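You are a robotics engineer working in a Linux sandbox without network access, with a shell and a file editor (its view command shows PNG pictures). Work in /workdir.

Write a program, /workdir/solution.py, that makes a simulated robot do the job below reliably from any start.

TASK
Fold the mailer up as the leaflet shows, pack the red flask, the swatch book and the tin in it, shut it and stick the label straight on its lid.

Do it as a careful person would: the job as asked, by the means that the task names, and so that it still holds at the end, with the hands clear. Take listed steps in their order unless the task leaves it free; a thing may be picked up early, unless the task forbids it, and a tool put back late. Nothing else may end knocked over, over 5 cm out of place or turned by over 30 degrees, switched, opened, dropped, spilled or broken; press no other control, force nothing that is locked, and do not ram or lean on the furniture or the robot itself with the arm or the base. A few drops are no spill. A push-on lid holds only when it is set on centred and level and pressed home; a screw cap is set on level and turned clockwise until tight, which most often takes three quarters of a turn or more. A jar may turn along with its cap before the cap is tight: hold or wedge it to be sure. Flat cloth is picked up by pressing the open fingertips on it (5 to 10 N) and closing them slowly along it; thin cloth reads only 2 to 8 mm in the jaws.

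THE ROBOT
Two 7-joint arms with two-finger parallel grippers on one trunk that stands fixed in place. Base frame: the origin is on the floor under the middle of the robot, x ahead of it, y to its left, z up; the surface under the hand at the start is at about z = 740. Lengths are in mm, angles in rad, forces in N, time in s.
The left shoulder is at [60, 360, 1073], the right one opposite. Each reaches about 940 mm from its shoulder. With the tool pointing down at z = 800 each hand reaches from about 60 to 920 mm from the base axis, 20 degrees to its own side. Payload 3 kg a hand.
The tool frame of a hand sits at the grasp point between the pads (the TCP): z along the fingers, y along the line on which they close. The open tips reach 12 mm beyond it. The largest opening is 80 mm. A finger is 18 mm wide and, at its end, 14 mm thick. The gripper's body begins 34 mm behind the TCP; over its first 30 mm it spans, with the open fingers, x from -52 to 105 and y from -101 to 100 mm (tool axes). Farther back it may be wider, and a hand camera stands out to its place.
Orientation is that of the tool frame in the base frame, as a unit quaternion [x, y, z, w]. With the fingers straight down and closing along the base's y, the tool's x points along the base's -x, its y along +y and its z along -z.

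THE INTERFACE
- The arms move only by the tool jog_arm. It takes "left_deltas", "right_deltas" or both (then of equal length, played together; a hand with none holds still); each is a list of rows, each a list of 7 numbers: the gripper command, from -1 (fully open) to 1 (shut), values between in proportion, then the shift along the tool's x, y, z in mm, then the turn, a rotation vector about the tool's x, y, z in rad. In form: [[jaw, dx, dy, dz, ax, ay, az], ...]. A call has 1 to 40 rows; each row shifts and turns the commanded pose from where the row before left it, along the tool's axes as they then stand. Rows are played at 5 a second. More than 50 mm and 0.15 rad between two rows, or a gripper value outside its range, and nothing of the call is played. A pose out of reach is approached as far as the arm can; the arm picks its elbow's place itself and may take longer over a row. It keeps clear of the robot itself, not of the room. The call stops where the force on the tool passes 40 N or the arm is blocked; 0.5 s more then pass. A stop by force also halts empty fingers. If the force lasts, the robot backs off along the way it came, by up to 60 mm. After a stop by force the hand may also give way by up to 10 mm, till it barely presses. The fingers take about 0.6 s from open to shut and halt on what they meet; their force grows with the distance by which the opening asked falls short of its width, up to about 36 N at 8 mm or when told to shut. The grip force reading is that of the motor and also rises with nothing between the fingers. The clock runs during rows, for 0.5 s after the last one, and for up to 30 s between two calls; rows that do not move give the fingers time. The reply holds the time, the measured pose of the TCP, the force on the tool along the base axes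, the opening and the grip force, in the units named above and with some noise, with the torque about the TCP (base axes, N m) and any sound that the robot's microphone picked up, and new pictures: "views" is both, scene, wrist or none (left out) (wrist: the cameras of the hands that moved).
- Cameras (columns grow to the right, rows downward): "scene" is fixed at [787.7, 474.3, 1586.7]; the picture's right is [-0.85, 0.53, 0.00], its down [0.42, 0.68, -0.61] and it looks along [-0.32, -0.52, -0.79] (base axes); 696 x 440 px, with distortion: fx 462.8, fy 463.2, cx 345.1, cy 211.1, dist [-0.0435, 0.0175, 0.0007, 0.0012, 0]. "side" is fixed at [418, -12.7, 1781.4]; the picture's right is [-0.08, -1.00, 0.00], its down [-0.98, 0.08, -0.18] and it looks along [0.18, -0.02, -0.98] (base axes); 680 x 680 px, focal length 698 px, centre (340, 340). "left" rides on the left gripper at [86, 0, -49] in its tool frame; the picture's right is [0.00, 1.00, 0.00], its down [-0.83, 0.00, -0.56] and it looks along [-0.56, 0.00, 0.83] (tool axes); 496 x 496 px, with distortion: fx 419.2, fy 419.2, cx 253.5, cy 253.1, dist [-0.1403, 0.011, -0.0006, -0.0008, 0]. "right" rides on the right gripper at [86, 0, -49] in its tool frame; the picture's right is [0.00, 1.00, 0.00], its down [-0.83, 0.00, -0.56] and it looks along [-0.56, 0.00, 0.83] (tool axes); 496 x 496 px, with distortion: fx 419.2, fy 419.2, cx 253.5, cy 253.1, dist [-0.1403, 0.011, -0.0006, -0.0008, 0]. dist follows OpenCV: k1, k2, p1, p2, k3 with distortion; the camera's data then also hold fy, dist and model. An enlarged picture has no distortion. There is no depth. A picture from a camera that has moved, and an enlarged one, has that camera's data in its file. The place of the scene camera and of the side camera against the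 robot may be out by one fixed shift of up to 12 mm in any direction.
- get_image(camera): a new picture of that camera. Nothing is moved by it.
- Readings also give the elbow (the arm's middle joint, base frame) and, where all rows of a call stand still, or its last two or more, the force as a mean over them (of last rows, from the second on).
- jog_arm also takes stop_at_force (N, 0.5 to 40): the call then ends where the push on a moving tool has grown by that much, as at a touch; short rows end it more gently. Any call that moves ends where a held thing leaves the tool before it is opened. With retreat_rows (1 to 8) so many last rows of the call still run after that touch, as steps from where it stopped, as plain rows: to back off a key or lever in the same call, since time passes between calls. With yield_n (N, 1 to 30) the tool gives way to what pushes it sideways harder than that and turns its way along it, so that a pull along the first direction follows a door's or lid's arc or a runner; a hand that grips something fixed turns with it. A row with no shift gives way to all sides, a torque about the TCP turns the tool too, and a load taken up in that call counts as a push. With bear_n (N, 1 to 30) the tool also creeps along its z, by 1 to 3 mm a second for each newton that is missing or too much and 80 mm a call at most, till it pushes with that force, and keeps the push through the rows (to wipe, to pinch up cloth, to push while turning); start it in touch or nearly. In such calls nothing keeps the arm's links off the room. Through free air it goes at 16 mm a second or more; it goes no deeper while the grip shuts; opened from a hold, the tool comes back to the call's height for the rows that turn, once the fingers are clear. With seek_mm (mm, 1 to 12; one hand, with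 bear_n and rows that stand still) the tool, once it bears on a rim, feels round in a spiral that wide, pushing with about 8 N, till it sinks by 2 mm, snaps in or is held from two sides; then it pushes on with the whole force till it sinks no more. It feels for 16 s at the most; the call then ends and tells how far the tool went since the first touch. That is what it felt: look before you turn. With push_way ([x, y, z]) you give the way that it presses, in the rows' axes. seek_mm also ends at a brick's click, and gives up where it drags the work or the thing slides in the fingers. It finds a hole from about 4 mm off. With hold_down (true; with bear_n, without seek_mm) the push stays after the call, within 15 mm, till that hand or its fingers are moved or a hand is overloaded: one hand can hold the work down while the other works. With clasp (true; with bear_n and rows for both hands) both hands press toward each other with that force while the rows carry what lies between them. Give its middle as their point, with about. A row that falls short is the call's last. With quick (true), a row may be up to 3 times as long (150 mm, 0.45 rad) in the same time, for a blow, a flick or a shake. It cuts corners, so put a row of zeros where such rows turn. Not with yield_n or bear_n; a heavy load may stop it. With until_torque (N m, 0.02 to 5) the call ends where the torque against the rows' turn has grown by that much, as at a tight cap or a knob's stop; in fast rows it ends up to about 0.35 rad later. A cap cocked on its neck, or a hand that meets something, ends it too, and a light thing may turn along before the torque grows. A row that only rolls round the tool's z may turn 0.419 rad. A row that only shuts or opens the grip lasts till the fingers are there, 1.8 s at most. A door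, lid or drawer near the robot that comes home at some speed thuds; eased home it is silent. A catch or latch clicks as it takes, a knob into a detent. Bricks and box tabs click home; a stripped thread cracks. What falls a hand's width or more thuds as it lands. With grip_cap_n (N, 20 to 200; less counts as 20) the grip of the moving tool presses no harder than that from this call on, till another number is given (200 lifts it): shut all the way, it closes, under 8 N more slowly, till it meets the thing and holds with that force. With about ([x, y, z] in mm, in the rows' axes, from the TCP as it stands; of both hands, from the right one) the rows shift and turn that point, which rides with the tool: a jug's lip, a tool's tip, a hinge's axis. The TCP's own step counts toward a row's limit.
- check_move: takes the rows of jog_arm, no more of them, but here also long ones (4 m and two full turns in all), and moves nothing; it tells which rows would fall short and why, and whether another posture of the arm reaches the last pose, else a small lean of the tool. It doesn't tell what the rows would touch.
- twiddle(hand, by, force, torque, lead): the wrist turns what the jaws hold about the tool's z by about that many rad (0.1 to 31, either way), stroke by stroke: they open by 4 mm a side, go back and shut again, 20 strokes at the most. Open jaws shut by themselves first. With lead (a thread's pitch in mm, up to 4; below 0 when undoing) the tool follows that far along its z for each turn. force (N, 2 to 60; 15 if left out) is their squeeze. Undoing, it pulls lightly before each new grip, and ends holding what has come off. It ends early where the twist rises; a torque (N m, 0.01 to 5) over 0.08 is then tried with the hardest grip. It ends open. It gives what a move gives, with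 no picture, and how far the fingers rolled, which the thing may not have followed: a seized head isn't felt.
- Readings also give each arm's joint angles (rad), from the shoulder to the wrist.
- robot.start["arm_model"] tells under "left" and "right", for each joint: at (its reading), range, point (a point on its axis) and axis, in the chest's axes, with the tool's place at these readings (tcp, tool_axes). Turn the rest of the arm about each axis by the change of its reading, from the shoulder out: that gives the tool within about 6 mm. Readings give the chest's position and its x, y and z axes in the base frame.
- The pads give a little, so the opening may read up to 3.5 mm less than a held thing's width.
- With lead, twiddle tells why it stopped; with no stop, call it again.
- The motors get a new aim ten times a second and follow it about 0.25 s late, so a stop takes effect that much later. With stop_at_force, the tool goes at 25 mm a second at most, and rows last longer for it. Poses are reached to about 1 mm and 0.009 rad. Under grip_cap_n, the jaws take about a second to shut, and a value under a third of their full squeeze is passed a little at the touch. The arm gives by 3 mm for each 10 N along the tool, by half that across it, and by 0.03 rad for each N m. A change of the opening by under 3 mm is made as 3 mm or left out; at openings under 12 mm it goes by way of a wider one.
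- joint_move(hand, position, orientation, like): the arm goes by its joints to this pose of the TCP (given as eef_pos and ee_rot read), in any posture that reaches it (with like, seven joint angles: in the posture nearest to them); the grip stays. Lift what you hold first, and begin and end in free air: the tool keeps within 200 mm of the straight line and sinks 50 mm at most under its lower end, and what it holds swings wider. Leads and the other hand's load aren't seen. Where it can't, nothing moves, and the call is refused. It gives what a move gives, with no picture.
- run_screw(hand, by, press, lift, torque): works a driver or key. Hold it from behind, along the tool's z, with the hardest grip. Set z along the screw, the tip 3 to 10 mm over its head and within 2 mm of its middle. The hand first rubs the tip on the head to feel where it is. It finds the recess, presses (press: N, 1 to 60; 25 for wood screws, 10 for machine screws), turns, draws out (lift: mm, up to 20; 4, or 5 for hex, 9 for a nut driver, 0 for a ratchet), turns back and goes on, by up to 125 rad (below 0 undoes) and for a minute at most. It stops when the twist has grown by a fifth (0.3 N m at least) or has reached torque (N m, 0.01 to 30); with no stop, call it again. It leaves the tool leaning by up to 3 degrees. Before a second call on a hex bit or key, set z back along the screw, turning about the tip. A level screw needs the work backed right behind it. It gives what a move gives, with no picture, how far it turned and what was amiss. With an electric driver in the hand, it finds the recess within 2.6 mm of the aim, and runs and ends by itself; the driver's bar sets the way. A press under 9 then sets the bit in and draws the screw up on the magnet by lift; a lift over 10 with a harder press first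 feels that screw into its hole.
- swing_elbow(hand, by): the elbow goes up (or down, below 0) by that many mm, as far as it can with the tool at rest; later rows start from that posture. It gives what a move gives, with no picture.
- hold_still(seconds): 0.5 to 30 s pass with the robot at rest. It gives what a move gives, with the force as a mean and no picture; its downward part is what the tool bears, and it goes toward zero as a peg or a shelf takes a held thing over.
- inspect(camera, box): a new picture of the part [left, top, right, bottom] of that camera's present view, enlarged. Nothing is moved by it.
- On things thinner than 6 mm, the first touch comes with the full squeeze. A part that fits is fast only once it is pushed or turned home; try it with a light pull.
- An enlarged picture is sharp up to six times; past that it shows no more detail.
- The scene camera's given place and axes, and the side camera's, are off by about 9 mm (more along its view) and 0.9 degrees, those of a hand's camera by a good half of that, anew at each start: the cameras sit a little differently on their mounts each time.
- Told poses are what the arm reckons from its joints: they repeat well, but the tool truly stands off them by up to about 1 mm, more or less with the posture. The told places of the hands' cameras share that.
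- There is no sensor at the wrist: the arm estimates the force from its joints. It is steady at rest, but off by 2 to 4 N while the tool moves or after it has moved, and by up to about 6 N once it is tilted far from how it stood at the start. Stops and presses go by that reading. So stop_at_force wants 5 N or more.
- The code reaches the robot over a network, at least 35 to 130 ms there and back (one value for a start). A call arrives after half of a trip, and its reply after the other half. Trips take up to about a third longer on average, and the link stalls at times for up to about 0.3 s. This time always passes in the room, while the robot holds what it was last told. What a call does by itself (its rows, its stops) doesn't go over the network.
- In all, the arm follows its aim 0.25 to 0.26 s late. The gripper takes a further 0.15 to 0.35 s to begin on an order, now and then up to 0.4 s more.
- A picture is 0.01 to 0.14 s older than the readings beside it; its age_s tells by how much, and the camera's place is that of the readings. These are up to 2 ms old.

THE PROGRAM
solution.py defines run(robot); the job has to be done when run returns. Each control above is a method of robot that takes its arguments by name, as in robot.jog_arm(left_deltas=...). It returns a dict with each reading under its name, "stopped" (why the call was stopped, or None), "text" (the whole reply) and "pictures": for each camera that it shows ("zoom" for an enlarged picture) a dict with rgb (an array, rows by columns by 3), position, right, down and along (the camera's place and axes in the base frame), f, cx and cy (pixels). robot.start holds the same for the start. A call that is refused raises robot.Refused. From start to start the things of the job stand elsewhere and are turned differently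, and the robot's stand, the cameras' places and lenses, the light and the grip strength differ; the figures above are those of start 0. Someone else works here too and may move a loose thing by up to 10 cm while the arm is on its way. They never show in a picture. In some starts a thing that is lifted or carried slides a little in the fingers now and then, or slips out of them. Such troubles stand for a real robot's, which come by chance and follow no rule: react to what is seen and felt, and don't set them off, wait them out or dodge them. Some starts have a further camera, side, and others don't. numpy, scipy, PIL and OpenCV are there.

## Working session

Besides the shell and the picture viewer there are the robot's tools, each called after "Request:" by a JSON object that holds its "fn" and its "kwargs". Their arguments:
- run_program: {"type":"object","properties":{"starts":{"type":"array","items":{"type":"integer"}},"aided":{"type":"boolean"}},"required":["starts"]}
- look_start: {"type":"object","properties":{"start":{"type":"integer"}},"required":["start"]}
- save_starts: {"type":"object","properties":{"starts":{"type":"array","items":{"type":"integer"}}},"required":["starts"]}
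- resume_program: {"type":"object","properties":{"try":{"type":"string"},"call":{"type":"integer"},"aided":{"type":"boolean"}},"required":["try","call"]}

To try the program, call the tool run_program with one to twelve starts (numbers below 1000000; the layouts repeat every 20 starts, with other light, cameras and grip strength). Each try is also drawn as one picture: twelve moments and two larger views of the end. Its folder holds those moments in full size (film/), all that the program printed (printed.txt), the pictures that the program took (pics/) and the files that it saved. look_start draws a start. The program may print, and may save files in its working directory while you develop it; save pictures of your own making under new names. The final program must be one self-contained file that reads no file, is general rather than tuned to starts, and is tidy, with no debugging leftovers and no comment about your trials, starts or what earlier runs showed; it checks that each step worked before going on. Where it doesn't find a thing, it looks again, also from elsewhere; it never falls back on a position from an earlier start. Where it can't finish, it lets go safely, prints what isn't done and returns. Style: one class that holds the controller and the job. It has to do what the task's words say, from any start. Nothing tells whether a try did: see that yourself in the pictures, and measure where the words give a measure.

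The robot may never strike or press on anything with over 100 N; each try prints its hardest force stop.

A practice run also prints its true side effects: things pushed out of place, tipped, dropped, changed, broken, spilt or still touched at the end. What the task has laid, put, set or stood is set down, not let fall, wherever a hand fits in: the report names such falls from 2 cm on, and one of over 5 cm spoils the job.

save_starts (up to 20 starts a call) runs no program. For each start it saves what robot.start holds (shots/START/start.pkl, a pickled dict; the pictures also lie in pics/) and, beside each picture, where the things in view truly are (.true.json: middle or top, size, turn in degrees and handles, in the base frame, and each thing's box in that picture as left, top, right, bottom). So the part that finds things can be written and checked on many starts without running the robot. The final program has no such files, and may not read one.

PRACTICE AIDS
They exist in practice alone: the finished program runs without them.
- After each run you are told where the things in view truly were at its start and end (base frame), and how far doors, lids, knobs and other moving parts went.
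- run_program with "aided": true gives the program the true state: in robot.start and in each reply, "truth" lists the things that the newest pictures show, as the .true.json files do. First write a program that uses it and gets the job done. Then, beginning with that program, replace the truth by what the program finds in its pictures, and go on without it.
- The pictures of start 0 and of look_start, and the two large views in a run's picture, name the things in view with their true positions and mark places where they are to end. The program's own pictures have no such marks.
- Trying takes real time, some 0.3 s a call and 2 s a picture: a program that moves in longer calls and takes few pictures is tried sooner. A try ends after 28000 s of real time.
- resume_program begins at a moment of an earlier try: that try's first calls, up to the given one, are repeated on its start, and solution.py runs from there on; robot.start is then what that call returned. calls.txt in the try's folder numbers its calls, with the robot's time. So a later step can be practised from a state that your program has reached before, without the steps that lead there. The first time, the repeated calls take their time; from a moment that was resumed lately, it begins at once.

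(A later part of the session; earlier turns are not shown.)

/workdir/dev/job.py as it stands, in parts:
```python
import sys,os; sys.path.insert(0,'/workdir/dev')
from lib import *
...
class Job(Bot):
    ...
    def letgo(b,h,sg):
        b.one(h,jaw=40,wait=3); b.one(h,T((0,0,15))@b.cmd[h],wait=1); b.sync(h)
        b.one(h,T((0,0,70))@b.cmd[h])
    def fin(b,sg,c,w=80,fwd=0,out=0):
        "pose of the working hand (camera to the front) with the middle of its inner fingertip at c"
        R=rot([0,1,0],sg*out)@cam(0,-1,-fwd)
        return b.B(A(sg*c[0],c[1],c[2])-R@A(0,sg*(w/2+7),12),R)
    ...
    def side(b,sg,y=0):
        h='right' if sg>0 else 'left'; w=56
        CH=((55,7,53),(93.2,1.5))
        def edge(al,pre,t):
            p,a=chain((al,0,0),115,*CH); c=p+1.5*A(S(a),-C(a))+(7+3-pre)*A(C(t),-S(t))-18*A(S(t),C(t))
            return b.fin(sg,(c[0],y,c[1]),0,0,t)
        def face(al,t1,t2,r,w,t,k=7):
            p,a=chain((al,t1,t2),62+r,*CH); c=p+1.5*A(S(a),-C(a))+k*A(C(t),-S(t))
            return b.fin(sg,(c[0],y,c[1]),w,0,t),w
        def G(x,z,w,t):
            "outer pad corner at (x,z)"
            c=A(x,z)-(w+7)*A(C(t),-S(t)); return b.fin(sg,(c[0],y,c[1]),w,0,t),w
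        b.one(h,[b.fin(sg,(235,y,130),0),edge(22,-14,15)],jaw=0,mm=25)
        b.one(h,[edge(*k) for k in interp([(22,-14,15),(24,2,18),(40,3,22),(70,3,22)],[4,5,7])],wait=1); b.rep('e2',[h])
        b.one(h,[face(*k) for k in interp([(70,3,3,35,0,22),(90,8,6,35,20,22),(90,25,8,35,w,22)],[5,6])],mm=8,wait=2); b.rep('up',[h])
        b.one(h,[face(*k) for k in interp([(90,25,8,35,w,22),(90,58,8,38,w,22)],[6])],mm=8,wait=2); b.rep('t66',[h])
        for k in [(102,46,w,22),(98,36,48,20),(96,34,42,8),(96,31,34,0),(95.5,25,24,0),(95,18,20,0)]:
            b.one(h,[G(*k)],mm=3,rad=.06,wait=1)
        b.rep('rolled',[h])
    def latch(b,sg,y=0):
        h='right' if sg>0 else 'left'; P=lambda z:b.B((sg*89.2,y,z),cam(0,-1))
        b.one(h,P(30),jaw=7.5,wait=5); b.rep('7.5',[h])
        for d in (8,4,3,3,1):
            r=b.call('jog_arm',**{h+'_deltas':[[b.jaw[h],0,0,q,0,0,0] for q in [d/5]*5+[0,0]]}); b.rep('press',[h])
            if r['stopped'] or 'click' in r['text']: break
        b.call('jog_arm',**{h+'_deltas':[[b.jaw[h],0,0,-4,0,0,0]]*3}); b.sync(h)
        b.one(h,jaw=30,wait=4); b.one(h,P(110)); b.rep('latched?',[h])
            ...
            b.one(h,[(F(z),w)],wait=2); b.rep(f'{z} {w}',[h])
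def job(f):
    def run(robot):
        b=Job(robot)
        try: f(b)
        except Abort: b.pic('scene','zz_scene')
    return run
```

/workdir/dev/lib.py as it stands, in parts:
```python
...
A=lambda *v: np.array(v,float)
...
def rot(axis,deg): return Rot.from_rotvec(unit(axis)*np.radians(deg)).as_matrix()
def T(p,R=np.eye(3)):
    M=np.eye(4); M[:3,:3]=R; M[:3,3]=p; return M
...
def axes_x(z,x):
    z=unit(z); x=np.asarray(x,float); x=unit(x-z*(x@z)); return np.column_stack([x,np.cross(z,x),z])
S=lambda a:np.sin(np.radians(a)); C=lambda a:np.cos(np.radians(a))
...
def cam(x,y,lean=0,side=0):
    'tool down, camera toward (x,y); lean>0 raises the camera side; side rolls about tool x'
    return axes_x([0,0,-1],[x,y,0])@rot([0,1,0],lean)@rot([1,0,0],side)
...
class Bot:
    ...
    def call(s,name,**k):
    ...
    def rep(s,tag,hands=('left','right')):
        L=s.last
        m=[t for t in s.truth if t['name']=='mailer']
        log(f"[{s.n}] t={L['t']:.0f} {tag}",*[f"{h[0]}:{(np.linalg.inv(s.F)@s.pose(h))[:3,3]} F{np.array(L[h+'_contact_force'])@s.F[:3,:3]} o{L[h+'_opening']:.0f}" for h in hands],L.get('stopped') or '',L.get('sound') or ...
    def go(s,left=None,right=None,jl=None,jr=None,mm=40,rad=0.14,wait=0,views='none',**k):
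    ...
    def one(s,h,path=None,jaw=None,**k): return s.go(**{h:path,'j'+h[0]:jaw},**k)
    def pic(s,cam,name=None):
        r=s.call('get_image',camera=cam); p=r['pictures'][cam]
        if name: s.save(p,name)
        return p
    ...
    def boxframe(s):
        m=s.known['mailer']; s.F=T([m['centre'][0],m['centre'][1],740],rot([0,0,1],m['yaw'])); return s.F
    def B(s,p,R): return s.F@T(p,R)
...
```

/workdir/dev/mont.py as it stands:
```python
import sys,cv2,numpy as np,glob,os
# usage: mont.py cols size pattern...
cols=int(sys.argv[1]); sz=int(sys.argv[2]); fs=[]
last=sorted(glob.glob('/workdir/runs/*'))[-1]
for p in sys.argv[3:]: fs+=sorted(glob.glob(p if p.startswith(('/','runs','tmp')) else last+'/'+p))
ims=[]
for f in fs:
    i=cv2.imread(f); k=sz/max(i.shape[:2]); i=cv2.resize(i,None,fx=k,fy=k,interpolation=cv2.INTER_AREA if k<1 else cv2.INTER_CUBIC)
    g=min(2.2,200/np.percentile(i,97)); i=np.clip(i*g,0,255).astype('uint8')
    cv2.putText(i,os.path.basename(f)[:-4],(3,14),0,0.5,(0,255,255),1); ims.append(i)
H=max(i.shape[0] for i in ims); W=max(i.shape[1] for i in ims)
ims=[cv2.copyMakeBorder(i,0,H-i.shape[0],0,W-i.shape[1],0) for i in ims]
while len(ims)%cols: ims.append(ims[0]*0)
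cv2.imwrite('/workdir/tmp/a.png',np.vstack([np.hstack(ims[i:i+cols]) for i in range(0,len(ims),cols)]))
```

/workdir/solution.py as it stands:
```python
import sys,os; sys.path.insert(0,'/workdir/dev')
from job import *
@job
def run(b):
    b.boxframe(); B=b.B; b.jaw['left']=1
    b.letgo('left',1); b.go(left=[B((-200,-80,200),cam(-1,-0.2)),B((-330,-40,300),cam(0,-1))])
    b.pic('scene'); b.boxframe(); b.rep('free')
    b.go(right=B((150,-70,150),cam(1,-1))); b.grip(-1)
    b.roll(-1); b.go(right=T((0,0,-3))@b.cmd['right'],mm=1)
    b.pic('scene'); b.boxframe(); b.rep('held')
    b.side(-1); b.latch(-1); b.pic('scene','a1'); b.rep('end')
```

Request:
{"fn": "resume_program", "kwargs": {"try": "064_start18", "call": 118, "aided": true}}

```text
start 18: the program ran to its end; ended at 320 s after 11 calls; force stops 0; side effects: proof box front is still touched; picture: runs/066_start18/film.png
truly, at the start (base frame, mm): mailer middle [542.0, 18.0, 742.0], turned -149.0 degrees; red flask middle [513.0, 276.0, 749.0], turned 25.0 degrees; mailer inside top [544.0, 15.0, 743.0], turned -149.0 degrees; swatch book middle [590.0, 340.0, 748.0], turned 2.0 degrees; tin middle [415.0, 385.0, 749.0], turned -53.0 degrees; label middle [451.0, -357.0, 815.0], turned -65.0 degrees; mailer tuck flap middle [667.0, -192.0, 741.0], turned to 0.0 degrees (shut 90.0, open 0.0); mailer lid middle [627.0, -125.0, 742.0], turned to 0.0 degrees (shut 90.0, open 0.0); mailer left lid wing middle [715.0, -74.0, 742.0], turned to 0.0 degrees (shut 90.0, open 0.0); mailer right lid wing middle [540.0, -178.0, 742.0], turned to -0.0 degrees (shut 90.0, open 0.0); mailer back wall middle [585.0, -54.0, 742.0], turned to -0.1 degrees (shut 90.0, open 0.0); mailer left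 front ear middle [598.0, 148.0, 742.0], turned to -0.0 degrees (shut 90.0, open 0.0); label feeder middle [491.0, -338.0, 777.0], turned -65.0 degrees; mailer left back ear middle [683.0, 6.0, 742.0], turned to -0.0 degrees (shut 90.0, open 0.0); mailer right back ear middle [486.0, -112.0, 742.0], turned to -0.0 degrees (shut 90.0, open 0.0); mailer leaflet middle [882.0, 18.0, 873.0], turned -90.0 degrees
truly, at the end (base frame, mm): mailer middle [539.0, 114.0, 822.0], turned -90.0 degrees; red flask middle [467.0, 297.0, 749.0], turned -10.0 degrees; mailer inside top [543.0, 115.0, 823.0], turned -90.0 degrees; swatch book middle [574.0, 343.0, 748.0], turned -14.0 degrees; tin middle [415.0, 385.0, 749.0], turned -53.0 degrees; label middle [451.0, -357.0, 815.0], turned -65.0 degrees; mailer right front ear middle [507.0, 81.0, 910.0], turned to 89.5 degrees (shut 90.0, open 0.0); mailer front wall middle [482.0, 135.0, 838.0], turned to 88.4 degrees (shut 90.0, open 0.0); mailer right outer wall middle [539.0, 80.0, 913.0], turned to 89.5 degrees (shut 90.0, open 0.0); mailer back wall middle [597.0, 137.0, 839.0], turned to 87.0 degrees (shut 90.0, open 0.0); mailer left front ear middle [506.0, 191.0, 765.0], turned to 85.3 degrees (shut 90.0, open 0.0); mailer right lid wing middle [612.0, 141.0, 970.0], turned to -0.3 degrees (shut 90.0, open 0.0); mailer lid middle [612.0, 201.0, 887.0], turned to -12.2 degrees (shut 90.0, open 0.0); mailer left outer wall middle [539.0, 198.0, 745.0], turned to 47.2 degrees (shut 90.0, open 0.0); mailer left wall top middle [538.0, 229.0, 742.0], turned to 3.7 degrees (shut 90.0, open 0.0); mailer left inner wall middle [538.0, 259.0, 742.0], turned to 2.0 degrees (shut 90.0, open 0.0)
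truly, parts that move: mailer tuck flap turns from 90 (shut) to 0 (open) degrees: 0 at the start, -1 to 0 on the way, -1 at the end; mailer lid turns from 90 (shut) to 0 (open) degrees: 0 at the start, -12.2 to 0 on the way, -12.2 at the end; mailer left lid wing turns from 90 (shut) to 0 (open) degrees: 0 at the start, 0 to 0 on the way, -0 at the end; mailer right lid wing turns from 90 (shut) to 0 (open) degrees: -0 at the start, -0.3 to -0 on the way, -0.3 at the end; mailer back wall turns from 90 (shut) to 0 (open) degrees: -0.1 at the start, -0.1 to 87.9 on the way, 87 at the end; mailer left front ear turns from 90 (shut) to 0 (open) degrees: -0 at the start, -0 to 85.8 on the way, 85.3 at the end; mailer left back ear turns from 90 (shut) to 0 (open) degrees: -0 at the start, -0 to 83.5 on the way, 83.5 at the end; mailer right back ear turns from 90 (shut) to 0 (open) degrees: -0 at the start, -0 to -0 on the way, -0 at the end
```

```bash
cd /workdir; dev/L 280
```

```text
/workdir/runs/066_start18
[5] t=308 free l:[-330.3  -41.3  300.4] F[ 0.7  0.1 -0.8] o40 r:[87.5 -6.4 86.2] F[ 1.6 -1.3 -1.3] o40   | bw=88 fw=88 lbe=76 lfe=86 l=-12 rfe=90 riw=98 row=90 rwt=81 tf=-1 ([540.0, 71.0, 741.0], -90.0, 0)
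[9] t=317 grip l:[-330.   -40.6  300.3] F[-0.1 -0.6 -1. ] o40 r:[ 55.1 -57.9  35.7] F[ 0.8 -1.3  1.7] o3   | bw=88 fw=88 lbe=76 lfe=86 l=-12 rfe=90 riw=98 row=90 rwt=81 ([540.0, 71.0, 742.0], -90.0, 1)
  ?? off right 17.6 ['right hand out of reach, approached as far as the arm can: row 14 (row 14: the arm would meet the other arm; short by 7.0 mm and 0.052 rad)', "right joints allow a turn about the tool's z of: [2.443, -3.491]"]
[10] t=320 ABORT l:[-330.3  -40.6  300.3] F[ 0.3 -0.4 -0.9] o40 r:[-37.  -58.2 146.3] F[ 1.3 -3.3 -0.1] o3   | bw=87 fw=88 lbe=84 lfe=85 low=47 l=-12 rfe=90 riw=98 row=90 rwt=81 ([539.0, 114.0, 822.0], -90.0, 53)
```

```bash
cd /workdir; sed -i 's/B((-330,-40,300),cam(0,-1))/B((-470,-80,300),cam(0,-1))/' solution.py
```

```text
(no output)
```

Request:
{"fn": "resume_program", "kwargs": {"try": "064_start18", "call": 118, "aided": true}}

```text
start 18: the program ran to its end; ended at 362 s after 31 calls; force stops 1, the hardest at 41 N; side effects: proof box front is still touched; picture: runs/067_start18/film.png
truly, at the start (base frame, mm): mailer middle [542.0, 18.0, 742.0], turned -149.0 degrees; red flask middle [513.0, 276.0, 749.0], turned 25.0 degrees; mailer inside top [544.0, 15.0, 743.0], turned -149.0 degrees; swatch book middle [590.0, 340.0, 748.0], turned 2.0 degrees; tin middle [415.0, 385.0, 749.0], turned -53.0 degrees; label middle [451.0, -357.0, 815.0], turned -65.0 degrees; mailer tuck flap middle [667.0, -192.0, 741.0], turned to 0.0 degrees (shut 90.0, open 0.0); mailer lid middle [627.0, -125.0, 742.0], turned to 0.0 degrees (shut 90.0, open 0.0); mailer left lid wing middle [715.0, -74.0, 742.0], turned to 0.0 degrees (shut 90.0, open 0.0); mailer right lid wing middle [540.0, -178.0, 742.0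], turned to -0.0 degrees (shut 90.0, open 0.0); mailer back wall middle [585.0, -54.0, 742.0], turned to -0.1 degrees (shut 90.0, open 0.0); mailer left front ear middle [598.0, 148.0, 742.0], turned to -0.0 degrees (shut 90.0, open 0.0); label feeder middle [491.0, -338.0, 777.0], turned -65.0 degrees; mailer left back ear middle [683.0, 6.0, 742.0], turned to -0.0 degrees (shut 90.0, open 0.0); mailer right back ear middle [486.0, -112.0, 742.0], turned to -0.0 degrees (shut 90.0, open 0.0); mailer leaflet middle [882.0, 18.0, 873.0], turned -90.0 degrees
truly, at the end (base frame, mm): mailer middle [541.0, 75.0, 746.0], turned -90.0 degrees; swatch book middle [574.0, 342.0, 748.0], turned -13.0 degrees; label middle [451.0, -357.0, 815.0], turned -65.0 degrees; mailer left inner wall middle [539.0, 174.0, 807.0], turned to 52.0 degrees (shut 90.0, open 0.0); mailer front wall middle [483.0, 74.0, 771.0], turned to 89.1 degrees (shut 90.0, open 0.0); mailer left wall top middle [539.0, 201.0, 795.0], turned to 55.7 degrees (shut 90.0, open 0.0); mailer right outer wall middle [541.0, -19.0, 771.0], turned to 89.5 degrees (shut 90.0, open 0.0); mailer right wall top middle [540.0, -17.0, 799.0], turned to 80.9 degrees (shut 90.0, open 0.0); mailer left lid wing middle [610.0, 174.0, 860.0], turned to -0.0 degrees (shut 90.0, open 0.0); mailer left front ear middle [508.0, 166.0, 774.0], turned to 86.1 degrees (shut 90.0, open 0.0); mailer left outer wall middle [540.0, 185.0, 770.0], turned to 50.9 degrees (shut 90.0, open 0.0); mailer lid middle [610.0, 72.0, 856.0], turned to -12.2 degrees (shut 90.0, open 0.0); mailer back wall middle [598.0, 75.0, 775.0], turned to 87.9 degrees (shut 90.0, open 0.0); mailer tuck flap middle [628.0, 70.0, 932.0], turned to -0.9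 degrees (shut 90.0, open 0.0); mailer right lid wing middle [611.0, -30.0, 854.0], turned to -0.2 degrees (shut 90.0, open 0.0); label feeder middle [491.0, -338.0, 777.0], turned -65.0 degrees
truly, parts that move: mailer tuck flap turns from 90 (shut) to 0 (open) degrees: 0 at the start, -1 to 0 on the way, -0.9 at the end; mailer lid turns from 90 (shut) to 0 (open) degrees: 0 at the start, -12.2 to 0 on the way, -12.2 at the end; mailer left lid wing turns from 90 (shut) to 0 (open) degrees: 0 at the start, 0 to 0 on the way, -0 at the end; mailer right lid wing turns from 90 (shut) to 0 (open) degrees: -0 at the start, -0.3 to -0 on the way, -0.2 at the end; mailer back wall turns from 90 (shut) to 0 (open) degrees: -0.1 at the start, -0.1 to 87.9 on the way, 87.9 at the end; mailer left front ear turns from 90 (shut) to 0 (open) degrees: -0 at the start, -0 to 90.1 on the way, 86.1 at the end; mailer left back ear turns from 90 (shut) to 0 (open) degrees: -0 at the start, -0 to 85.1 on the way, 85.1 at the end; mailer right back ear turns from 90 (shut) to 0 (open) degrees: -0 at the start, -0 to -0 on the way, -0 at the end
```

```bash
cd /workdir; dev/L 280
```

```text
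/workdir/runs/067_start18
[5] t=309 free l:[-470.4  -80.8  300.7] F[-0.5 -0.1  0.1] o40 r:[87.2 -6.1 86. ] F[ 0.3 -0.4 -0.7] o40   | bw=88 fw=88 lbe=76 lfe=86 l=-12 rfe=90 riw=98 row=90 rwt=81 tf=-1 ([540.0, 71.0, 741.0], -90.0, 0)
[9] t=317 grip l:[-470.   -80.7  300.7] F[-0.2 -0.4  0.2] o40 r:[ 55.2 -57.6  36.1] F[ 1.  -0.4  1.8] o3   | bw=88 fw=88 lbe=76 lfe=86 l=-12 rfe=90 riw=98 row=90 rwt=81 ([540.0, 71.0, 742.0], -90.0, 0)
[10] t=324 rolled over l:[-470.1  -80.7  300.7] F[-0.  -0.8 -0.2] o40 r:[-53.9 -57.  151.5] F[ 0.9 -2.6 -0.6] o3   | bw=87 fw=88 lbe=85 lfe=86 low=55 l=-12 rfe=90 riw=98 row=90 rwt=81 ([540.0, 124.0, 827.0], -89.0, 60)
[12] t=328 back l:[-470.1  -80.7  300.7] F[ 0.1 -0.4 -0.1] o40 r:[ 54.5 -57.4  37.1] F[-0.2  0.   3.3] o3   | bw=88 fw=88 lfe=85 low=27 l=-12 rfe=90 riw=98 row=90 rwt=81 ([540.0, 73.0, 745.0], -90.0, 2)
[14] t=329 held l:[-468.1  -80.8  300.8] F[ 0.1 -0.2  0.2] o40 r:[ 55.8 -57.4  36.3] F[-0.  -0.9  8.7] o3   | bw=88 fw=88 lfe=85 low=27 lwt=1 l=-12 rfe=90 riw=98 row=90 rwt=81 ([540.0, 73.0, 743.0], -90.0, 1)
[16] t=338 e2 l:[-145.     0.8   98.5] F[-2.6 -0.6  0.1] o0   | bw=87 fw=88 lfe=87 liw=4 low=65 lwt=5 rfe=90 riw=98 row=90 rwt=81 ([541.0, 73.0, 742.0], -90.0, 1)
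[17] t=341 up l:[-116.2    0.9   89.4] F[-1.  -0.6  3.6] o56   | bw=88 fw=88 lfe=90 liw=13 low=90 lwt=18 l=-12 rfe=90 riw=98 row=90 rwt=81 ([541.0, 72.0, 741.0], -90.0, 0)
[18] t=343 t66 l:[-97.7   0.8  73. ] F[-3.6  0.1  1.6] o56   | bw=88 fw=88 lfe=90 liw=13 low=90 lwt=52 l=-12 rfe=90 riw=98 row=90 rwt=81 ([541.0, 72.0, 742.0], -90.0, 0)
[24] t=353 rolled l:[-83.6   1.1  35.4] F[ 4.5 -3.1 12.8] o22   | bw=88 fw=88 lfe=89 liw=61 low=89 lwt=98 l=-12 rfe=90 riw=98 row=90 rwt=81 ([540.0, 73.0, 741.0], -90.0, 0)
[25] t=355 7.5 l:[-85.7   1.3  36. ] F[10.2 -1.3 10.8] o19   | bw=88 fw=88 lfe=89 liw=77 low=89 lwt=88 l=-12 rfe=90 riw=98 row=90 rwt=81 ([540.0, 74.0, 741.0], -90.0, 0)
[26] t=357 press l:[-85.9   1.4  35.9] F[ 6.1 -9.1 32.8] o18   | bw=88 fw=88 lfe=89 liw=78 low=89 lwt=87 l=-12 rfe=90 riw=98 row=90 rwt=81 ([540.0, 74.0, 741.0], -90.0, 0)
  !! call 27 stopped in row 3 (left hand): the force on the tool passed its limit at 41 N (the readings are from after the stop); the commanded pose is now the measured one
[27] t=358 press l:[-86.2   1.8  36.7] F[ 1.3 -0.6  2.1] o17   | bw=88 fw=88 lfe=89 liw=86 low=89 lwt=81 l=-12 rfe=90 riw=98 row=90 rwt=81 ([541.0, 73.0, 742.0], -90.0, 0)
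[30] t=362 latched? l:[-88.2  -0.1 110.2] F[ 0.9 -0.6 -0.4] o30   | bw=88 fw=89 lfe=86 liw=52 low=51 lwt=56 l=-12 rfe=90 riw=98 row=90 rwt=81 ([541.0, 75.0, 746.0], -90.0, 2)
[31] t=362 end l:[-88.2  -0.1 110.2] F[ 0.9 -0.6 -0.4] o30 r:[ 54.5 -56.6  36.7] F[0.1 0.5 4.5] o3   | bw=88 fw=89 lfe=86 liw=52 low=51 lwt=56 l=-12 rfe=90 riw=98 row=90 rwt=81 ([541.0, 75.0, 746.0], -90.0, 2)
```

```bash
cd /workdir; sed -n '135,146p' runs/067_start18/calls.txt | cut -c1-100; cat > solution.py <<'E'
import sys,os; sys.path.insert(0,'/workdir/dev')
from job import *
@job
def run(b):
    b.boxframe(); B=b.B; b.jaw['right']=1; sg=-1; h='left'; y=0
    b.rep('start')
    def G(x,z,w,t):
        c=A(x,z)-(w+7)*A(C(t),-S(t)); return b.fin(sg,(c[0],y,c[1]),w,0,t),w
    for k in [(96.5,31,34,-4),(97,27,28,-8),(96.5,24,22,-5),(95.5,22,16,-1),(94.5,21,11,3),(94,21,8,4)]:
        b.one(h,[G(*k)],mm=3,rad=.06,wait=3); b.rep(str(k),[h])
    b.latch(-1); b.pic('scene','a1'); b.rep('end')
E
```

```text
135 340.9 s jog_arm
136 343.1 s jog_arm
137 345.1 s jog_arm
138 346.9 s jog_arm
139 349.0 s jog_arm
140 350.4 s jog_arm
141 351.8 s jog_arm
142 353.1 s jog_arm
143 354.9 s jog_arm
144 356.9 s jog_arm
145 358.1 s jog_arm
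146 359.8 s jog_arm
```

Request:
{"fn": "resume_program", "kwargs": {"try": "067_start18", "call": 139, "aided": true}}

```text
start 18: the program ran to its end; ended at 369 s after 12 calls; force stops 0; side effects: proof box front is still touched; picture: runs/068_start18/film.png
truly, at the start (base frame, mm): mailer middle [542.0, 18.0, 742.0], turned -149.0 degrees; red flask middle [513.0, 276.0, 749.0], turned 25.0 degrees; mailer inside top [544.0, 15.0, 743.0], turned -149.0 degrees; swatch book middle [590.0, 340.0, 748.0], turned 2.0 degrees; tin middle [415.0, 385.0, 749.0], turned -53.0 degrees; label middle [451.0, -357.0, 815.0], turned -65.0 degrees; mailer tuck flap middle [667.0, -192.0, 741.0], turned to 0.0 degrees (shut 90.0, open 0.0); mailer lid middle [627.0, -125.0, 742.0], turned to 0.0 degrees (shut 90.0, open 0.0); mailer left lid wing middle [715.0, -74.0, 742.0], turned to 0.0 degrees (shut 90.0, open 0.0); mailer right lid wing middle [540.0, -178.0, 742.0], turned to -0.0 degrees (shut 90.0, open 0.0); mailer back wall middle [585.0, -54.0, 742.0], turned to -0.1 degrees (shut 90.0, open 0.0); mailer left front ear middle [598.0, 148.0, 742.0], turned to -0.0 degrees (shut 90.0, open 0.0); label feeder middle [491.0, -338.0, 777.0], turned -65.0 degrees; mailer left back ear middle [683.0, 6.0, 742.0], turned to -0.0 degrees (shut 90.0, open 0.0); mailer right back ear middle [486.0, -112.0, 742.0], turned to -0.0 degrees (shut 90.0, open 0.0); mailer leaflet middle [882.0, 18.0, 873.0], turned -90.0 degrees
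truly, at the end (base frame, mm): mailer middle [540.0, 72.0, 744.0], turned -90.0 degrees; swatch book middle [574.0, 342.0, 748.0], turned -13.0 degrees; label middle [451.0, -357.0, 815.0], turned -65.0 degrees; mailer left wall top middle [538.0, 163.0, 799.0], turned to 81.8 degrees (shut 90.0, open 0.0); mailer front wall middle [483.0, 72.0, 769.0], turned to 89.8 degrees (shut 90.0, open 0.0); mailer left lid wing middle [606.0, 175.0, 856.0], turned to -0.0 degrees (shut 90.0, open 0.0); mailer right outer wall middle [539.0, -21.0, 771.0], turned to 89.6 degrees (shut 90.0, open 0.0); mailer right wall top middle [538.0, -18.0, 799.0], turned to 80.9 degrees (shut 90.0, open 0.0); mailer left inner wall middle [539.0, 159.0, 773.0], turned to 97.4 degrees (shut 90.0, open 0.0); mailer left outer wall middle [539.0, 166.0, 771.0], turned to 89.5 degrees (shut 90.0, open 0.0); mailer left front ear middle [507.0, 163.0, 769.0], turned to 89.5 degrees (shut 90.0, open 0.0); mailer lid middle [606.0, 73.0, 855.0], turned to -12.2 degrees (shut 90.0, open 0.0); mailer back wall middle [596.0, 73.0, 773.0], turned to 89.2 degrees (shut 90.0, open 0.0); mailer tuck flap middle [621.0, 73.0, 932.0], turned to -0.9 degrees (shut 90.0, open 0.0); mailer right lid wing middle [606.0, -29.0, 856.0], turned to -0.2 degrees (shut 90.0, open 0.0); label feeder middle [491.0, -338.0, 777.0], turned -65.0 degrees
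truly, parts that move: mailer tuck flap turns from 90 (shut) to 0 (open) degrees: 0 at the start, -1 to 0 on the way, -0.9 at the end; mailer lid turns from 90 (shut) to 0 (open) degrees: 0 at the start, -12.2 to 0 on the way, -12.2 at the end; mailer left lid wing turns from 90 (shut) to 0 (open) degrees: 0 at the start, 0 to 0 on the way, -0 at the end; mailer right lid wing turns from 90 (shut) to 0 (open) degrees: -0 at the start, -0.3 to -0 on the way, -0.2 at the end; mailer back wall turns from 90 (shut) to 0 (open) degrees: -0.1 at the start, -0.1 to 89.2 on the way, 89.2 at the end; mailer left front ear turns from 90 (shut) to 0 (open) degrees: -0 at the start, -0 to 90.1 on the way, 89.5 at the end; mailer left back ear turns from 90 (shut) to 0 (open) degrees: -0 at the start, -0 to 90.1 on the way, 89.5 at the end; mailer right back ear turns from 90 (shut) to 0 (open) degrees: -0 at the start, -0 to -0 on the way, -0 at the end
```

```bash
cd /workdir; dev/L 280
```

```text
/workdir/runs/068_start18
[0] t=349 start l:[-77.7   0.2  49.9] F[-0.2  0.4  3.4] o42 r:[ 55.3 -58.1  36.1] F[0.4 0.4 8.1] o3   | bw=88 fw=88 lbe=89 lfe=89 liw=31 low=86 lwt=91 rfe=90 riw=98 row=90 rwt=81 ([541.0, 72.0, 741.0], -90.0, 0)
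[1] t=351 (96.5, 31, 34, -4) l:[-79.7  -0.6  41.9] F[ 0.2 -0.2  2.3] o33   | bw=88 fw=88 lbe=89 lfe=89 liw=45 low=88 lwt=98 rfe=90 riw=98 row=90 rwt=81 ([540.0, 73.0, 741.0], -90.0, 0)
[2] t=353 (97, 27, 28, -8) l:[-81.8  -0.6  37.4] F[ 2.  -0.9  2. ] o28   | bw=88 fw=88 lbe=90 lfe=90 liw=56 low=90 lwt=99 rfe=90 riw=98 row=90 rwt=81 ([540.0, 73.0, 742.0], -90.0, 0)
[3] t=355 (96.5, 24, 22, -5) l:[-84.1  -0.7  35.5] F[ 3.  -1.7  3.7] o24   | bw=88 fw=88 lbe=89 lfe=89 liw=62 low=89 lwt=98 rfe=90 riw=98 row=90 rwt=81 ([540.0, 73.0, 741.0], -90.0, 0)
[4] t=356 (95.5, 22, 16, -1) l:[-86.4  -0.4  36.5] F[ 4.7 -1.3  4.8] o18   | bw=88 fw=88 lbe=89 lfe=89 liw=82 low=89 lwt=84 rfe=90 riw=98 row=90 rwt=81 ([540.0, 73.0, 741.0], -90.0, 0)
[5] t=358 (94.5, 21, 11, 3) l:[-88.5  -0.2  36.5] F[ 4.4 -1.4  8.8] o14   | bw=88 fw=88 lbe=89 lfe=89 liw=97 low=89 lwt=74 rfe=90 riw=98 row=90 rwt=81 ([540.0, 73.0, 741.0], -90.0, 0)
[6] t=360 (94, 21, 8, 4) l:[-89.5  -0.1  36.5] F[ 5.2 -2.9  9.3] o13   | bw=88 fw=88 lbe=89 lfe=89 liw=101 low=89 lwt=72 rfe=90 riw=98 row=90 rwt=81 ([540.0, 73.0, 741.0], -90.0, 0)
[7] t=362 7.5 l:[-88.4  -0.2  36.1] F[ 1.8 -4.2 15.9] o13   | bw=88 fw=88 lbe=90 lfe=90 liw=103 low=90 lwt=71 rfe=90 riw=98 row=90 rwt=81 ([540.0, 73.0, 741.0], -90.0, 0)
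  ~ heard: click, click
[8] t=364 press l:[-90.3   0.8  25.7] F[-0.4 -0.3 11.6] o9   | bw=89 fw=88 lbe=90 lfe=90 liw=99 low=90 lwt=82 rfe=90 riw=98 row=90 rwt=81 ([540.0, 73.0, 741.0], -90.0, 0)
[11] t=368 latched? l:[-89.8   0.1 111.3] F[-0.  -1.  -0.5] o30   | fw=90 lbe=90 lfe=90 liw=97 low=90 lwt=82 l=-12 rfe=90 riw=98 row=90 rwt=81 ([540.0, 72.0, 744.0], -90.0, 2)
[12] t=368 end l:[-89.8   0.1 111.3] F[-0.  -1.  -0.5] o30 r:[ 55.2 -58.4  35.9] F[-1.  -0.8  5.7] o3   | bw=89 fw=90 lfe=90 liw=97 low=90 lwt=82 l=-12 rfe=90 riw=98 row=90 rwt=81 ([540.0, 72.0, 744.0], -90.0, 2)
```

```bash
cd /workdir
python3 - <<'E'
s=open('/workdir/dev/job.py').read()
s=s.replace("""for k in [(102,46,w,22),(98,36,48,20),(96,34,42,8),(96,31,34,0),(95.5,25,24,0),(95,18,20,0)]:
            b.one(h,[G(*k)],mm=3,rad=.06,wait=1)""","""for k in [(102,46,w,22),(98,36,48,20),(96,34,42,8),(96.5,31,34,-4),(97,27,28,-8),(96.5,24,22,-5),(95.5,22,16,-1),(94.5,21,11,3),(94,21,8,4)]:
            b.one(h,[G(*k)],mm=3,rad=.06,wait=1)""")
s=s.replace("def job(f):","""    def LF(b,a=77): return b.B((0,57.3,56.5),rot([1,0,0],a-90))
    def tuckgrip(b,sg,th=0,up=0,x=5,lean=8):
        return b.LF()@T((0,0,109.5),rot([1,0,0],th))@T((-sg*x,0,25+up),cam(-sg,0,-lean))
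    def hold_tuck(b,sg):
        h='left' if sg>0 else 'right'
        b.one(h,[T((0,0,30))@b.tuckgrip(sg,0,50,x=110),b.tuckgrip(sg,0,55)],jaw=70); b.one(h,b.tuckgrip(sg),mm=20); b.one(h,jaw=0,wait=5); b.rep('tuck held')
    def wingpose(b,sg,th,w=40,gap=0,r=36,t=75,s=68):
        R=axes_x([-sg*S(t),0,-C(t)],[-sg*C(t),0,S(t)])
        c=A(82.5,0)+r*A(C(th),-S(th))+(1.5+7*abs(C(th))+gap)*A(S(th),C(th))
        return b.LF()@T(A(sg*c[0],c[1]+7+w/2,s)-R@A(9,0,12),R),w
    def wing(b,sg,peak=157):
        h='right' if sg>0 else 'left'; W=lambda *a,**k:b.wingpose(sg,*a,**k)
        b.one(h,[W(0,gap=15,r=110,t=45,s=110),W(0,gap=15,r=70),W(0,gap=15)],jaw=40); b.rep('at wing',[h])
        b.one(h,[W(a) for a in np.linspace(0,130,21)],mm=10,wait=1); b.rep('130')
        y=-(b.LF()[:3,1]@(W(peak,0)[0][:3,3]-b.LF()[:3,3])); w=y+2
        b.one(h,[W(a,v) for a,v in zip(np.linspace(130,peak,8),np.linspace(40,w,8))],wait=3); b.rep(f'peak w={w:.1f}')
        b.call('hold_still',seconds=8); b.pic('scene','a%d'%sg); b.rep('dwell')
    def wingoff(b,sg,peak=157):
        h='right' if sg>0 else 'left'; W=lambda *a,**k:b.wingpose(sg,*a,**k)
        b.one(h,[W(peak,28)]+[W(a) for a in np.linspace(140,80,7)]+[W(80,gap=50)],wait=1); b.rep('off')
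        b.one(h,[W(0,gap=15,r=140,t=45,s=150)])
def job(f):""")
open('/workdir/dev/job.py','w').write(s)
E
cat > solution.py <<'E'
import sys,os; sys.path.insert(0,'/workdir/dev')
from job import *
@job
def run(b):
    b.boxframe(); B=b.B; b.jaw['right']=1
    b.letgo('right',-1); b.go(right=B((260,-20,220),cam(0,-1)))
    b.go(left=B((-140,0,260),cam(-1,-1)))
    b.pic('scene'); b.boxframe(); b.rep('free')
    b.go(right=B((260,60,220),cam(-1,0,30)) if 0 else B((260,60,220),cam(-1,-0.3,20)))
    b.hold_tuck(1); b.wing(1); b.wingoff(1); b.pic('scene'); b.rep('end')
E
```

```text
(no output)
```

Request:
{"fn": "resume_program", "kwargs": {"try": "068_start18", "call": 151, "aided": true}}

```text
start 18: the program ran to its end; ended at 411 s after 18 calls; force stops 0; side effects: proof box flap is still touched; picture: runs/069_start18/film.png
truly, at the start (base frame, mm): mailer middle [542.0, 18.0, 742.0], turned -149.0 degrees; red flask middle [513.0, 276.0, 749.0], turned 25.0 degrees; mailer inside top [544.0, 15.0, 743.0], turned -149.0 degrees; swatch book middle [590.0, 340.0, 748.0], turned 2.0 degrees; tin middle [415.0, 385.0, 749.0], turned -53.0 degrees; label middle [451.0, -357.0, 815.0], turned -65.0 degrees; mailer tuck flap middle [667.0, -192.0, 741.0], turned to 0.0 degrees (shut 90.0, open 0.0); mailer lid middle [627.0, -125.0, 742.0], turned to 0.0 degrees (shut 90.0, open 0.0); mailer left lid wing middle [715.0, -74.0, 742.0], turned to 0.0 degrees (shut 90.0, open 0.0); mailer right lid wing middle [540.0, -178.0, 742.0], turned to -0.0 degrees (shut 90.0, open 0.0); mailer back wall middle [585.0, -54.0, 742.0], turned to -0.1 degrees (shut 90.0, open 0.0); mailer left front ear middle [598.0, 148.0, 742.0], turned to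 -0.0 degrees (shut 90.0, open 0.0); label feeder middle [491.0, -338.0, 777.0], turned -65.0 degrees; mailer left back ear middle [683.0, 6.0, 742.0], turned to -0.0 degrees (shut 90.0, open 0.0); mailer right back ear middle [486.0, -112.0, 742.0], turned to -0.0 degrees (shut 90.0, open 0.0); mailer leaflet middle [882.0, 18.0, 873.0], turned -90.0 degrees
truly, at the end (base frame, mm): mailer middle [540.0, 72.0, 742.0], turned -90.0 degrees; red flask middle [466.0, 297.0, 749.0], turned -10.0 degrees; mailer inside top [544.0, 72.0, 743.0], turned -90.0 degrees; tin middle [415.0, 385.0, 749.0], turned -53.0 degrees; label middle [451.0, -357.0, 815.0], turned -65.0 degrees; mailer tuck flap middle [626.0, 72.0, 927.0], turned to -0.6 degrees (shut 90.0, open 0.0); mailer lid middle [609.0, 72.0, 850.0], turned to -12.1 degrees (shut 90.0, open 0.0); mailer right lid wing middle [589.0, -9.0, 856.0], turned to 92.4 degrees (shut 90.0, open 0.0); mailer back wall middle [596.0, 72.0, 769.0], turned to 89.5 degrees (shut 90.0, open 0.0); mailer left wall top middle [540.0, 163.0, 797.0], turned to 81.8 degrees (shut 90.0, open 0.0); mailer right wall top middle [539.0, -18.0, 797.0], turned to 80.9 degrees (shut 90.0, open 0.0); mailer right back ear middle [571.0, -18.0, 768.0], turned to 89.5 degrees (shut 90.0, open 0.0); mailer left inner wall middle [540.0, 159.0, 771.0], turned to 97.4 degrees (shut 90.0, open 0.0); mailer left outer wall middle [540.0, 166.0, 769.0], turned to 89.5 degrees (shut 90.0, open 0.0); mailer right inner wall middle [539.0, -14.0, 771.0], turned to 98.3 degrees (shut 90.0, open 0.0); mailer right outer wall middle [539.0, -21.0, 769.0], turned to 89.6 degrees (shut 90.0, open 0.0)
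truly, parts that move: mailer tuck flap turns from 90 (shut) to 0 (open) degrees: 0 at the start, -0.9 to 0 on the way, -0.6 at the end; mailer lid turns from 90 (shut) to 0 (open) degrees: 0 at the start, -12.4 to 0 on the way, -12.1 at the end; mailer left lid wing turns from 90 (shut) to 0 (open) degrees: 0 at the start, 0 to 0 on the way, -0 at the end; mailer right lid wing turns from 90 (shut) to 0 (open) degrees: -0 at the start, -0.2 to 154.3 on the way, 92.4 at the end; mailer back wall turns from 90 (shut) to 0 (open) degrees: -0.1 at the start, -0.1 to 89.5 on the way, 89.5 at the end; mailer left front ear turns from 90 (shut) to 0 (open) degrees: -0 at the start, -0 to 89.6 on the way, 89.5 at the end; mailer left back ear turns from 90 (shut) to 0 (open) degrees: -0 at the start, -0 to -0 on the way, -0 at the end; mailer right back ear turns from 90 (shut) to 0 (open) degrees: -0 at the start, -0 to 89.5 on the way, 89.5 at the end
```

```bash
cd /workdir; dev/L 280
```

```text
/workdir/runs/069_start18
[6] t=378 free l:[-139.5    1.5  260.7] F[ 0.9 -0.6 -1. ] o30 r:[260.1 -19.6 219.6] F[ 1.2 -2.   1.1] o40   | lfe=90 liw=97 low=90 lwt=82 l=-12 rwt=81 ([539.0, 72.0, 741.0], -90.0, 0)
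[10] t=387 tuck held l:[ -4.3  86.8 187.4] F[ 0.9 -0.4  0.1] o3 r:[260.2  59.5 219.3] F[ 0.5 -0.8  0.4] o40   | bw=89 liw=97 low=90 lwt=82 l=-12 riw=98 rwt=81 ([539.0, 72.0, 742.0], -90.0, 0)
[11] t=390 at wing r:[131.7 119.9 106. ] F[ 0.1 -2.2  0.7] o40   | bw=89 lwt=82 l=-12 rfe=90 riw=98 row=90 rwt=81 ([539.0, 73.0, 742.0], -90.0, 0)
[12] t=395 130 l:[ -6.1  88.2 187.5] F[-2.  -0.7 -1. ] o3 r:[ 79.   66.6 118.3] F[ 1.7 -0.2  0.2] o40   | bw=89 fw=90 l=-12 rfe=90 riw=98 rlw=124 row=90 rwt=81 ([538.0, 75.0, 742.0], -90.0, 0)
[13] t=398 peak w=16.4 l:[ -4.9  87.9 187.6] F[-2.   0.1 -0.1] o3 r:[ 66.8  64.7 118.4] F[ 2.4 -1.   0.9] o17   | bw=89 fw=90 l=-12 rfe=90 riw=98 rlw=154 row=90 rwt=81 ([540.0, 73.0, 742.0], -90.0, 0)
[15] t=406 dwell l:[ -4.9  87.9 187.6] F[-1.7  0.  -0.4] o3 r:[ 66.8  64.7 118.4] F[ 2.3 -1.2  0.8] o17   | bw=89 fw=90 lwt=82 l=-12 rfe=90 riw=98 rlw=154 row=90 ([540.0, 73.0, 742.0], -90.0, 0)
[16] t=409 off l:[ -4.5  87.4 187.4] F[ 0.3  0.6 -0.5] o3 r:[154.5  71.9 117. ] F[ 0.1 -1.1  1.5] o40   | bw=90 liw=97 lwt=82 l=-12 rfe=90 riw=98 rlw=92 row=90 ([540.0, 72.0, 742.0], -90.0, 0)
[18] t=411 end l:[ -4.8  87.3 187.3] F[0.1 0.4 0.2] o3 r:[237.2 139.6 193.8] F[ 0.3 -1.2  0.7] o40   | bw=90 fw=90 liw=97 low=90 lwt=82 l=-12 riw=98 rlw=92 row=90 rwt=81 ([540.0, 72.0, 742.0], -90.0, 0)
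```

```bash
cd /workdir; python3 - <<'E'
s=open('/workdir/dev/job.py').read()
s=s.replace("def job(f):","""    def untuck(b,sg,th=0):
        h='left' if sg>0 else 'right'
        b.one(h,jaw=50,wait=4); b.one(h,[b.tuckgrip(sg,th,55),T((0,0,30))@b.tuckgrip(sg,th,55,x=130)])
    def bend_tuck(b,sg,peak=72):
        h='left' if sg>0 else 'right'
        b.one(h,[b.tuckgrip(sg,a) for a in np.linspace(0,peak,16)],wait=10); b.rep('tuck bent'); b.pic('scene','b0')
        b.one(h,[b.tuckgrip(sg,a) for a in np.linspace(peak,34,6)],wait=1); b.rep('tuck rest')
def job(f):""")
open('/workdir/dev/job.py','w').write(s)
E
cat > solution.py <<'E'
import sys,os; sys.path.insert(0,'/workdir/dev')
from job import *
@job
def run(b):
    b.boxframe(); B=b.B; b.jaw['left']=1
    b.untuck(1)
    b.go(left=[B((-260,60,260),cam(0,-1)),B((-260,60,220),cam(1,-0.3,20))],right=[B((230,100,270),cam(0,-1)),B((200,100,270),cam(1,-0.3))])
    b.pic('scene'); b.boxframe(); b.rep('free')
    b.hold_tuck(-1); b.wing(-1,161); b.bend_tuck(-1); b.wingoff(-1,161); b.untuck(-1,34); b.pic('scene','b1'); b.rep('end')
E
```

```text
(no output)
```

Request:
{"fn": "resume_program", "kwargs": {"try": "069_start18", "call": 169, "aided": true}}

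```text
start 18: the program ran to its end; ended at 463 s after 20 calls; force stops 0; side effects: none; picture: runs/070_start18/film.png
truly, at the start (base frame, mm): mailer middle [542.0, 18.0, 742.0], turned -149.0 degrees; red flask middle [513.0, 276.0, 749.0], turned 25.0 degrees; mailer inside top [544.0, 15.0, 743.0], turned -149.0 degrees; swatch book middle [590.0, 340.0, 748.0], turned 2.0 degrees; tin middle [415.0, 385.0, 749.0], turned -53.0 degrees; label middle [451.0, -357.0, 815.0], turned -65.0 degrees; mailer tuck flap middle [667.0, -192.0, 741.0], turned to 0.0 degrees (shut 90.0, open 0.0); mailer lid middle [627.0, -125.0, 742.0], turned to 0.0 degrees (shut 90.0, open 0.0); mailer left lid wing middle [715.0, -74.0, 742.0], turned to 0.0 degrees (shut 90.0, open 0.0); mailer right lid wing middle [540.0, -178.0, 742.0], turned to -0.0 degrees (shut 90.0, open 0.0); mailer back wall middle [585.0, -54.0, 742.0], turned to -0.1 degrees (shut 90.0, open 0.0); mailer left front ear middle [598.0, 148.0, 742.0], turned to -0.0 degrees (shut 90.0, open 0.0); label feeder middle [491.0, -338.0, 777.0], turned -65.0 degrees; mailer left back ear middle [683.0, 6.0, 742.0], turned to -0.0 degrees (shut 90.0, open 0.0); mailer right back ear middle [486.0, -112.0, 742.0], turned to -0.0 degrees (shut 90.0, open 0.0); mailer leaflet middle [882.0, 18.0, 873.0], turned -90.0 degrees
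truly, at the end (base frame, mm): mailer middle [539.0, 71.0, 741.0], turned -90.0 degrees; red flask middle [466.0, 297.0, 749.0], turned -10.0 degrees; mailer inside top [543.0, 71.0, 743.0], turned -90.0 degrees; swatch book middle [574.0, 342.0, 748.0], turned -13.0 degrees; tin middle [415.0, 385.0, 749.0], turned -53.0 degrees; label middle [451.0, -357.0, 815.0], turned -65.0 degrees; mailer tuck flap middle [612.0, 72.0, 926.0], turned to 34.4 degrees (shut 90.0, open 0.0); mailer right lid wing middle [589.0, -10.0, 856.0], turned to 92.3 degrees (shut 90.0, open 0.0); mailer left lid wing middle [589.0, 153.0, 856.0], turned to 91.8 degrees (shut 90.0, open 0.0); mailer lid middle [608.0, 72.0, 850.0], turned to -13.2 degrees (shut 90.0, open 0.0); mailer right wall top middle [539.0, -19.0, 797.0], turned to 80.9 degrees (shut 90.0, open 0.0); mailer left wall top middle [539.0, 162.0, 797.0], turned to 81.8 degrees (shut 90.0, open 0.0); mailer right inner wall middle [539.0, -15.0, 771.0], turned to 98.3 degrees (shut 90.0, open 0.0); mailer right outer wall middle [539.0, -22.0, 769.0], turned to 89.6 degrees (shut 90.0, open 0.0); mailer left back ear middle [571.0, 162.0, 768.0], turned to 89.5 degrees (shut 90.0, open 0.0); mailer left outer wall middle [539.0, 165.0, 769.0], turned to 89.5 degrees (shut 90.0, open 0.0)
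truly, parts that move: mailer tuck flap turns from 90 (shut) to 0 (open) degrees: 0 at the start, -0.9 to 69.2 on the way, 34.4 at the end; mailer lid turns from 90 (shut) to 0 (open) degrees: 0 at the start, -13.2 to 0 on the way, -13.2 at the end; mailer left lid wing turns from 90 (shut) to 0 (open) degrees: 0 at the start, 0 to 160.4 on the way, 91.8 at the end; mailer right lid wing turns from 90 (shut) to 0 (open) degrees: -0 at the start, -0.2 to 154.3 on the way, 92.3 at the end; mailer back wall turns from 90 (shut) to 0 (open) degrees: -0.1 at the start, -0.1 to 90.1 on the way, 90.1 at the end; mailer left front ear turns from 90 (shut) to 0 (open) degrees: -0 at the start, -0 to 89.5 on the way, 89.5 at the end; mailer left back ear turns from 90 (shut) to 0 (open) degrees: -0 at the start, -0 to 89.5 on the way, 89.5 at the end; mailer right back ear turns from 90 (shut) to 0 (open) degrees: -0 at the start, -0 to -0 on the way, -0 at the end
```

```bash
cd /workdir; dev/L 280
```

```text
/workdir/runs/070_start18
[4] t=420 free l:[-258.4   60.   222. ] F[0.  0.6 0.2] o50 r:[200.   99.9 269.7] F[ 1.2 -0.8 -0.1] o40   | bw=90 lfe=90 liw=97 low=90 lwt=82 l=-12 rlw=92 row=90 rwt=81 ([540.0, 72.0, 741.0], -90.0, 0)
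[7] t=426 tuck held l:[-258.4   59.7  221.3] F[ 0.2  1.3 -0.8] o50 r:[  4.6  86.7 187.2] F[0.  0.3 0.6] o3   | bw=90 fw=90 liw=97 low=90 lwt=82 l=-12 rlw=92 row=90 rwt=81 ([540.0, 72.0, 742.0], -90.0, 0)
[8] t=429 at wing l:[-132.5  120.1  106.4] F[ 2.6  1.8 -1.6] o40   | bw=90 lfe=90 liw=97 low=90 lwt=82 l=-12 rlw=92 row=90 rwt=81 ([541.0, 72.0, 742.0], -90.0, 0)
[9] t=434 130 l:[-78.   66.5 118.6] F[-1.4  2.4 -1.6] o40 r:[  6.9  88.  187.1] F[ 1.9 -0.4  0.1] o3   | bw=90 fw=90 lfe=90 liw=97 llw=125 low=90 lwt=82 l=-12 rlw=92 rwt=81 tf=1 ([537.0, 68.0, 743.0], -89.0, 1)
[10] t=438 peak w=14.4 l:[-64.3  65.9 118.8] F[ 2.2  1.8 -0.5] o16 r:[  5.   87.4 187.6] F[0.8 0.4 0.3] o3   | bw=90 fw=90 lfe=90 liw=97 llw=158 low=90 lwt=82 l=-12 rlw=92 rwt=81 ([541.0, 71.0, 742.0], -90.0, 0)
[12] t=447 dwell l:[-64.7  66.  118.6] F[ 1.1  2.6 -1.3] o14 r:[  5.4  87.3 187.6] F[ 1.1 -1.6  0.4] o3   | bw=90 fw=90 lfe=90 liw=97 llw=159 low=90 lwt=82 l=-12 rlw=92 rwt=81 ([541.0, 71.0, 742.0], -90.0, 0)
[13] t=452 tuck bent l:[-64.4  66.1 118.7] F[ 2.7  3.7 -0.4] o15 r:[  4.6  58.4 176.9] F[ 0.5 -4.6  6.6] o3   | bw=90 fw=90 lfe=90 liw=97 llw=160 low=90 lwt=82 l=-10 rlw=92 rwt=81 tf=69 ([544.0, 71.0, 742.0], -89.0, 0)
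[15] t=455 tuck rest l:[-64.4  65.8 118.7] F[ 2.5  1.8 -0.5] o14 r:[  4.7  72.3 186.5] F[ 1.5 -1.6  3.8] o3   | bw=90 fw=90 lfe=90 liw=97 llw=160 low=90 lwt=82 l=-13 rlw=92 tf=34 ([541.0, 71.0, 742.0], -90.0, 0)
[16] t=457 off l:[-154.2   71.6  118.1] F[ 3.5  2.  -0.4] o40 r:[  4.7  72.2 186.5] F[-0.  -1.8  4.6] o3   | bw=90 lfe=90 liw=97 llw=92 low=90 lwt=82 l=-13 rlw=92 rwt=81 tf=34 ([540.0, 71.0, 741.0], -90.0, 0)
[20] t=463 end l:[-236.4  140.5  194.7] F[ 1.   1.4 -1.2] o40 r:[129.7  52.6 266.2] F[ 0.8 -0.7  0.4] o50   | bw=90 liw=97 llw=92 low=90 lwt=82 l=-13 rlw=92 row=90 rwt=81 tf=34 ([539.0, 71.0, 741.0], -90.0, 0)
```

```bash
cd /workdir; python3 dev/mont.py 2 700 'runs/070_start18/b0.png' 'runs/070_start18/b1.png'
```

```text
(no output)
```

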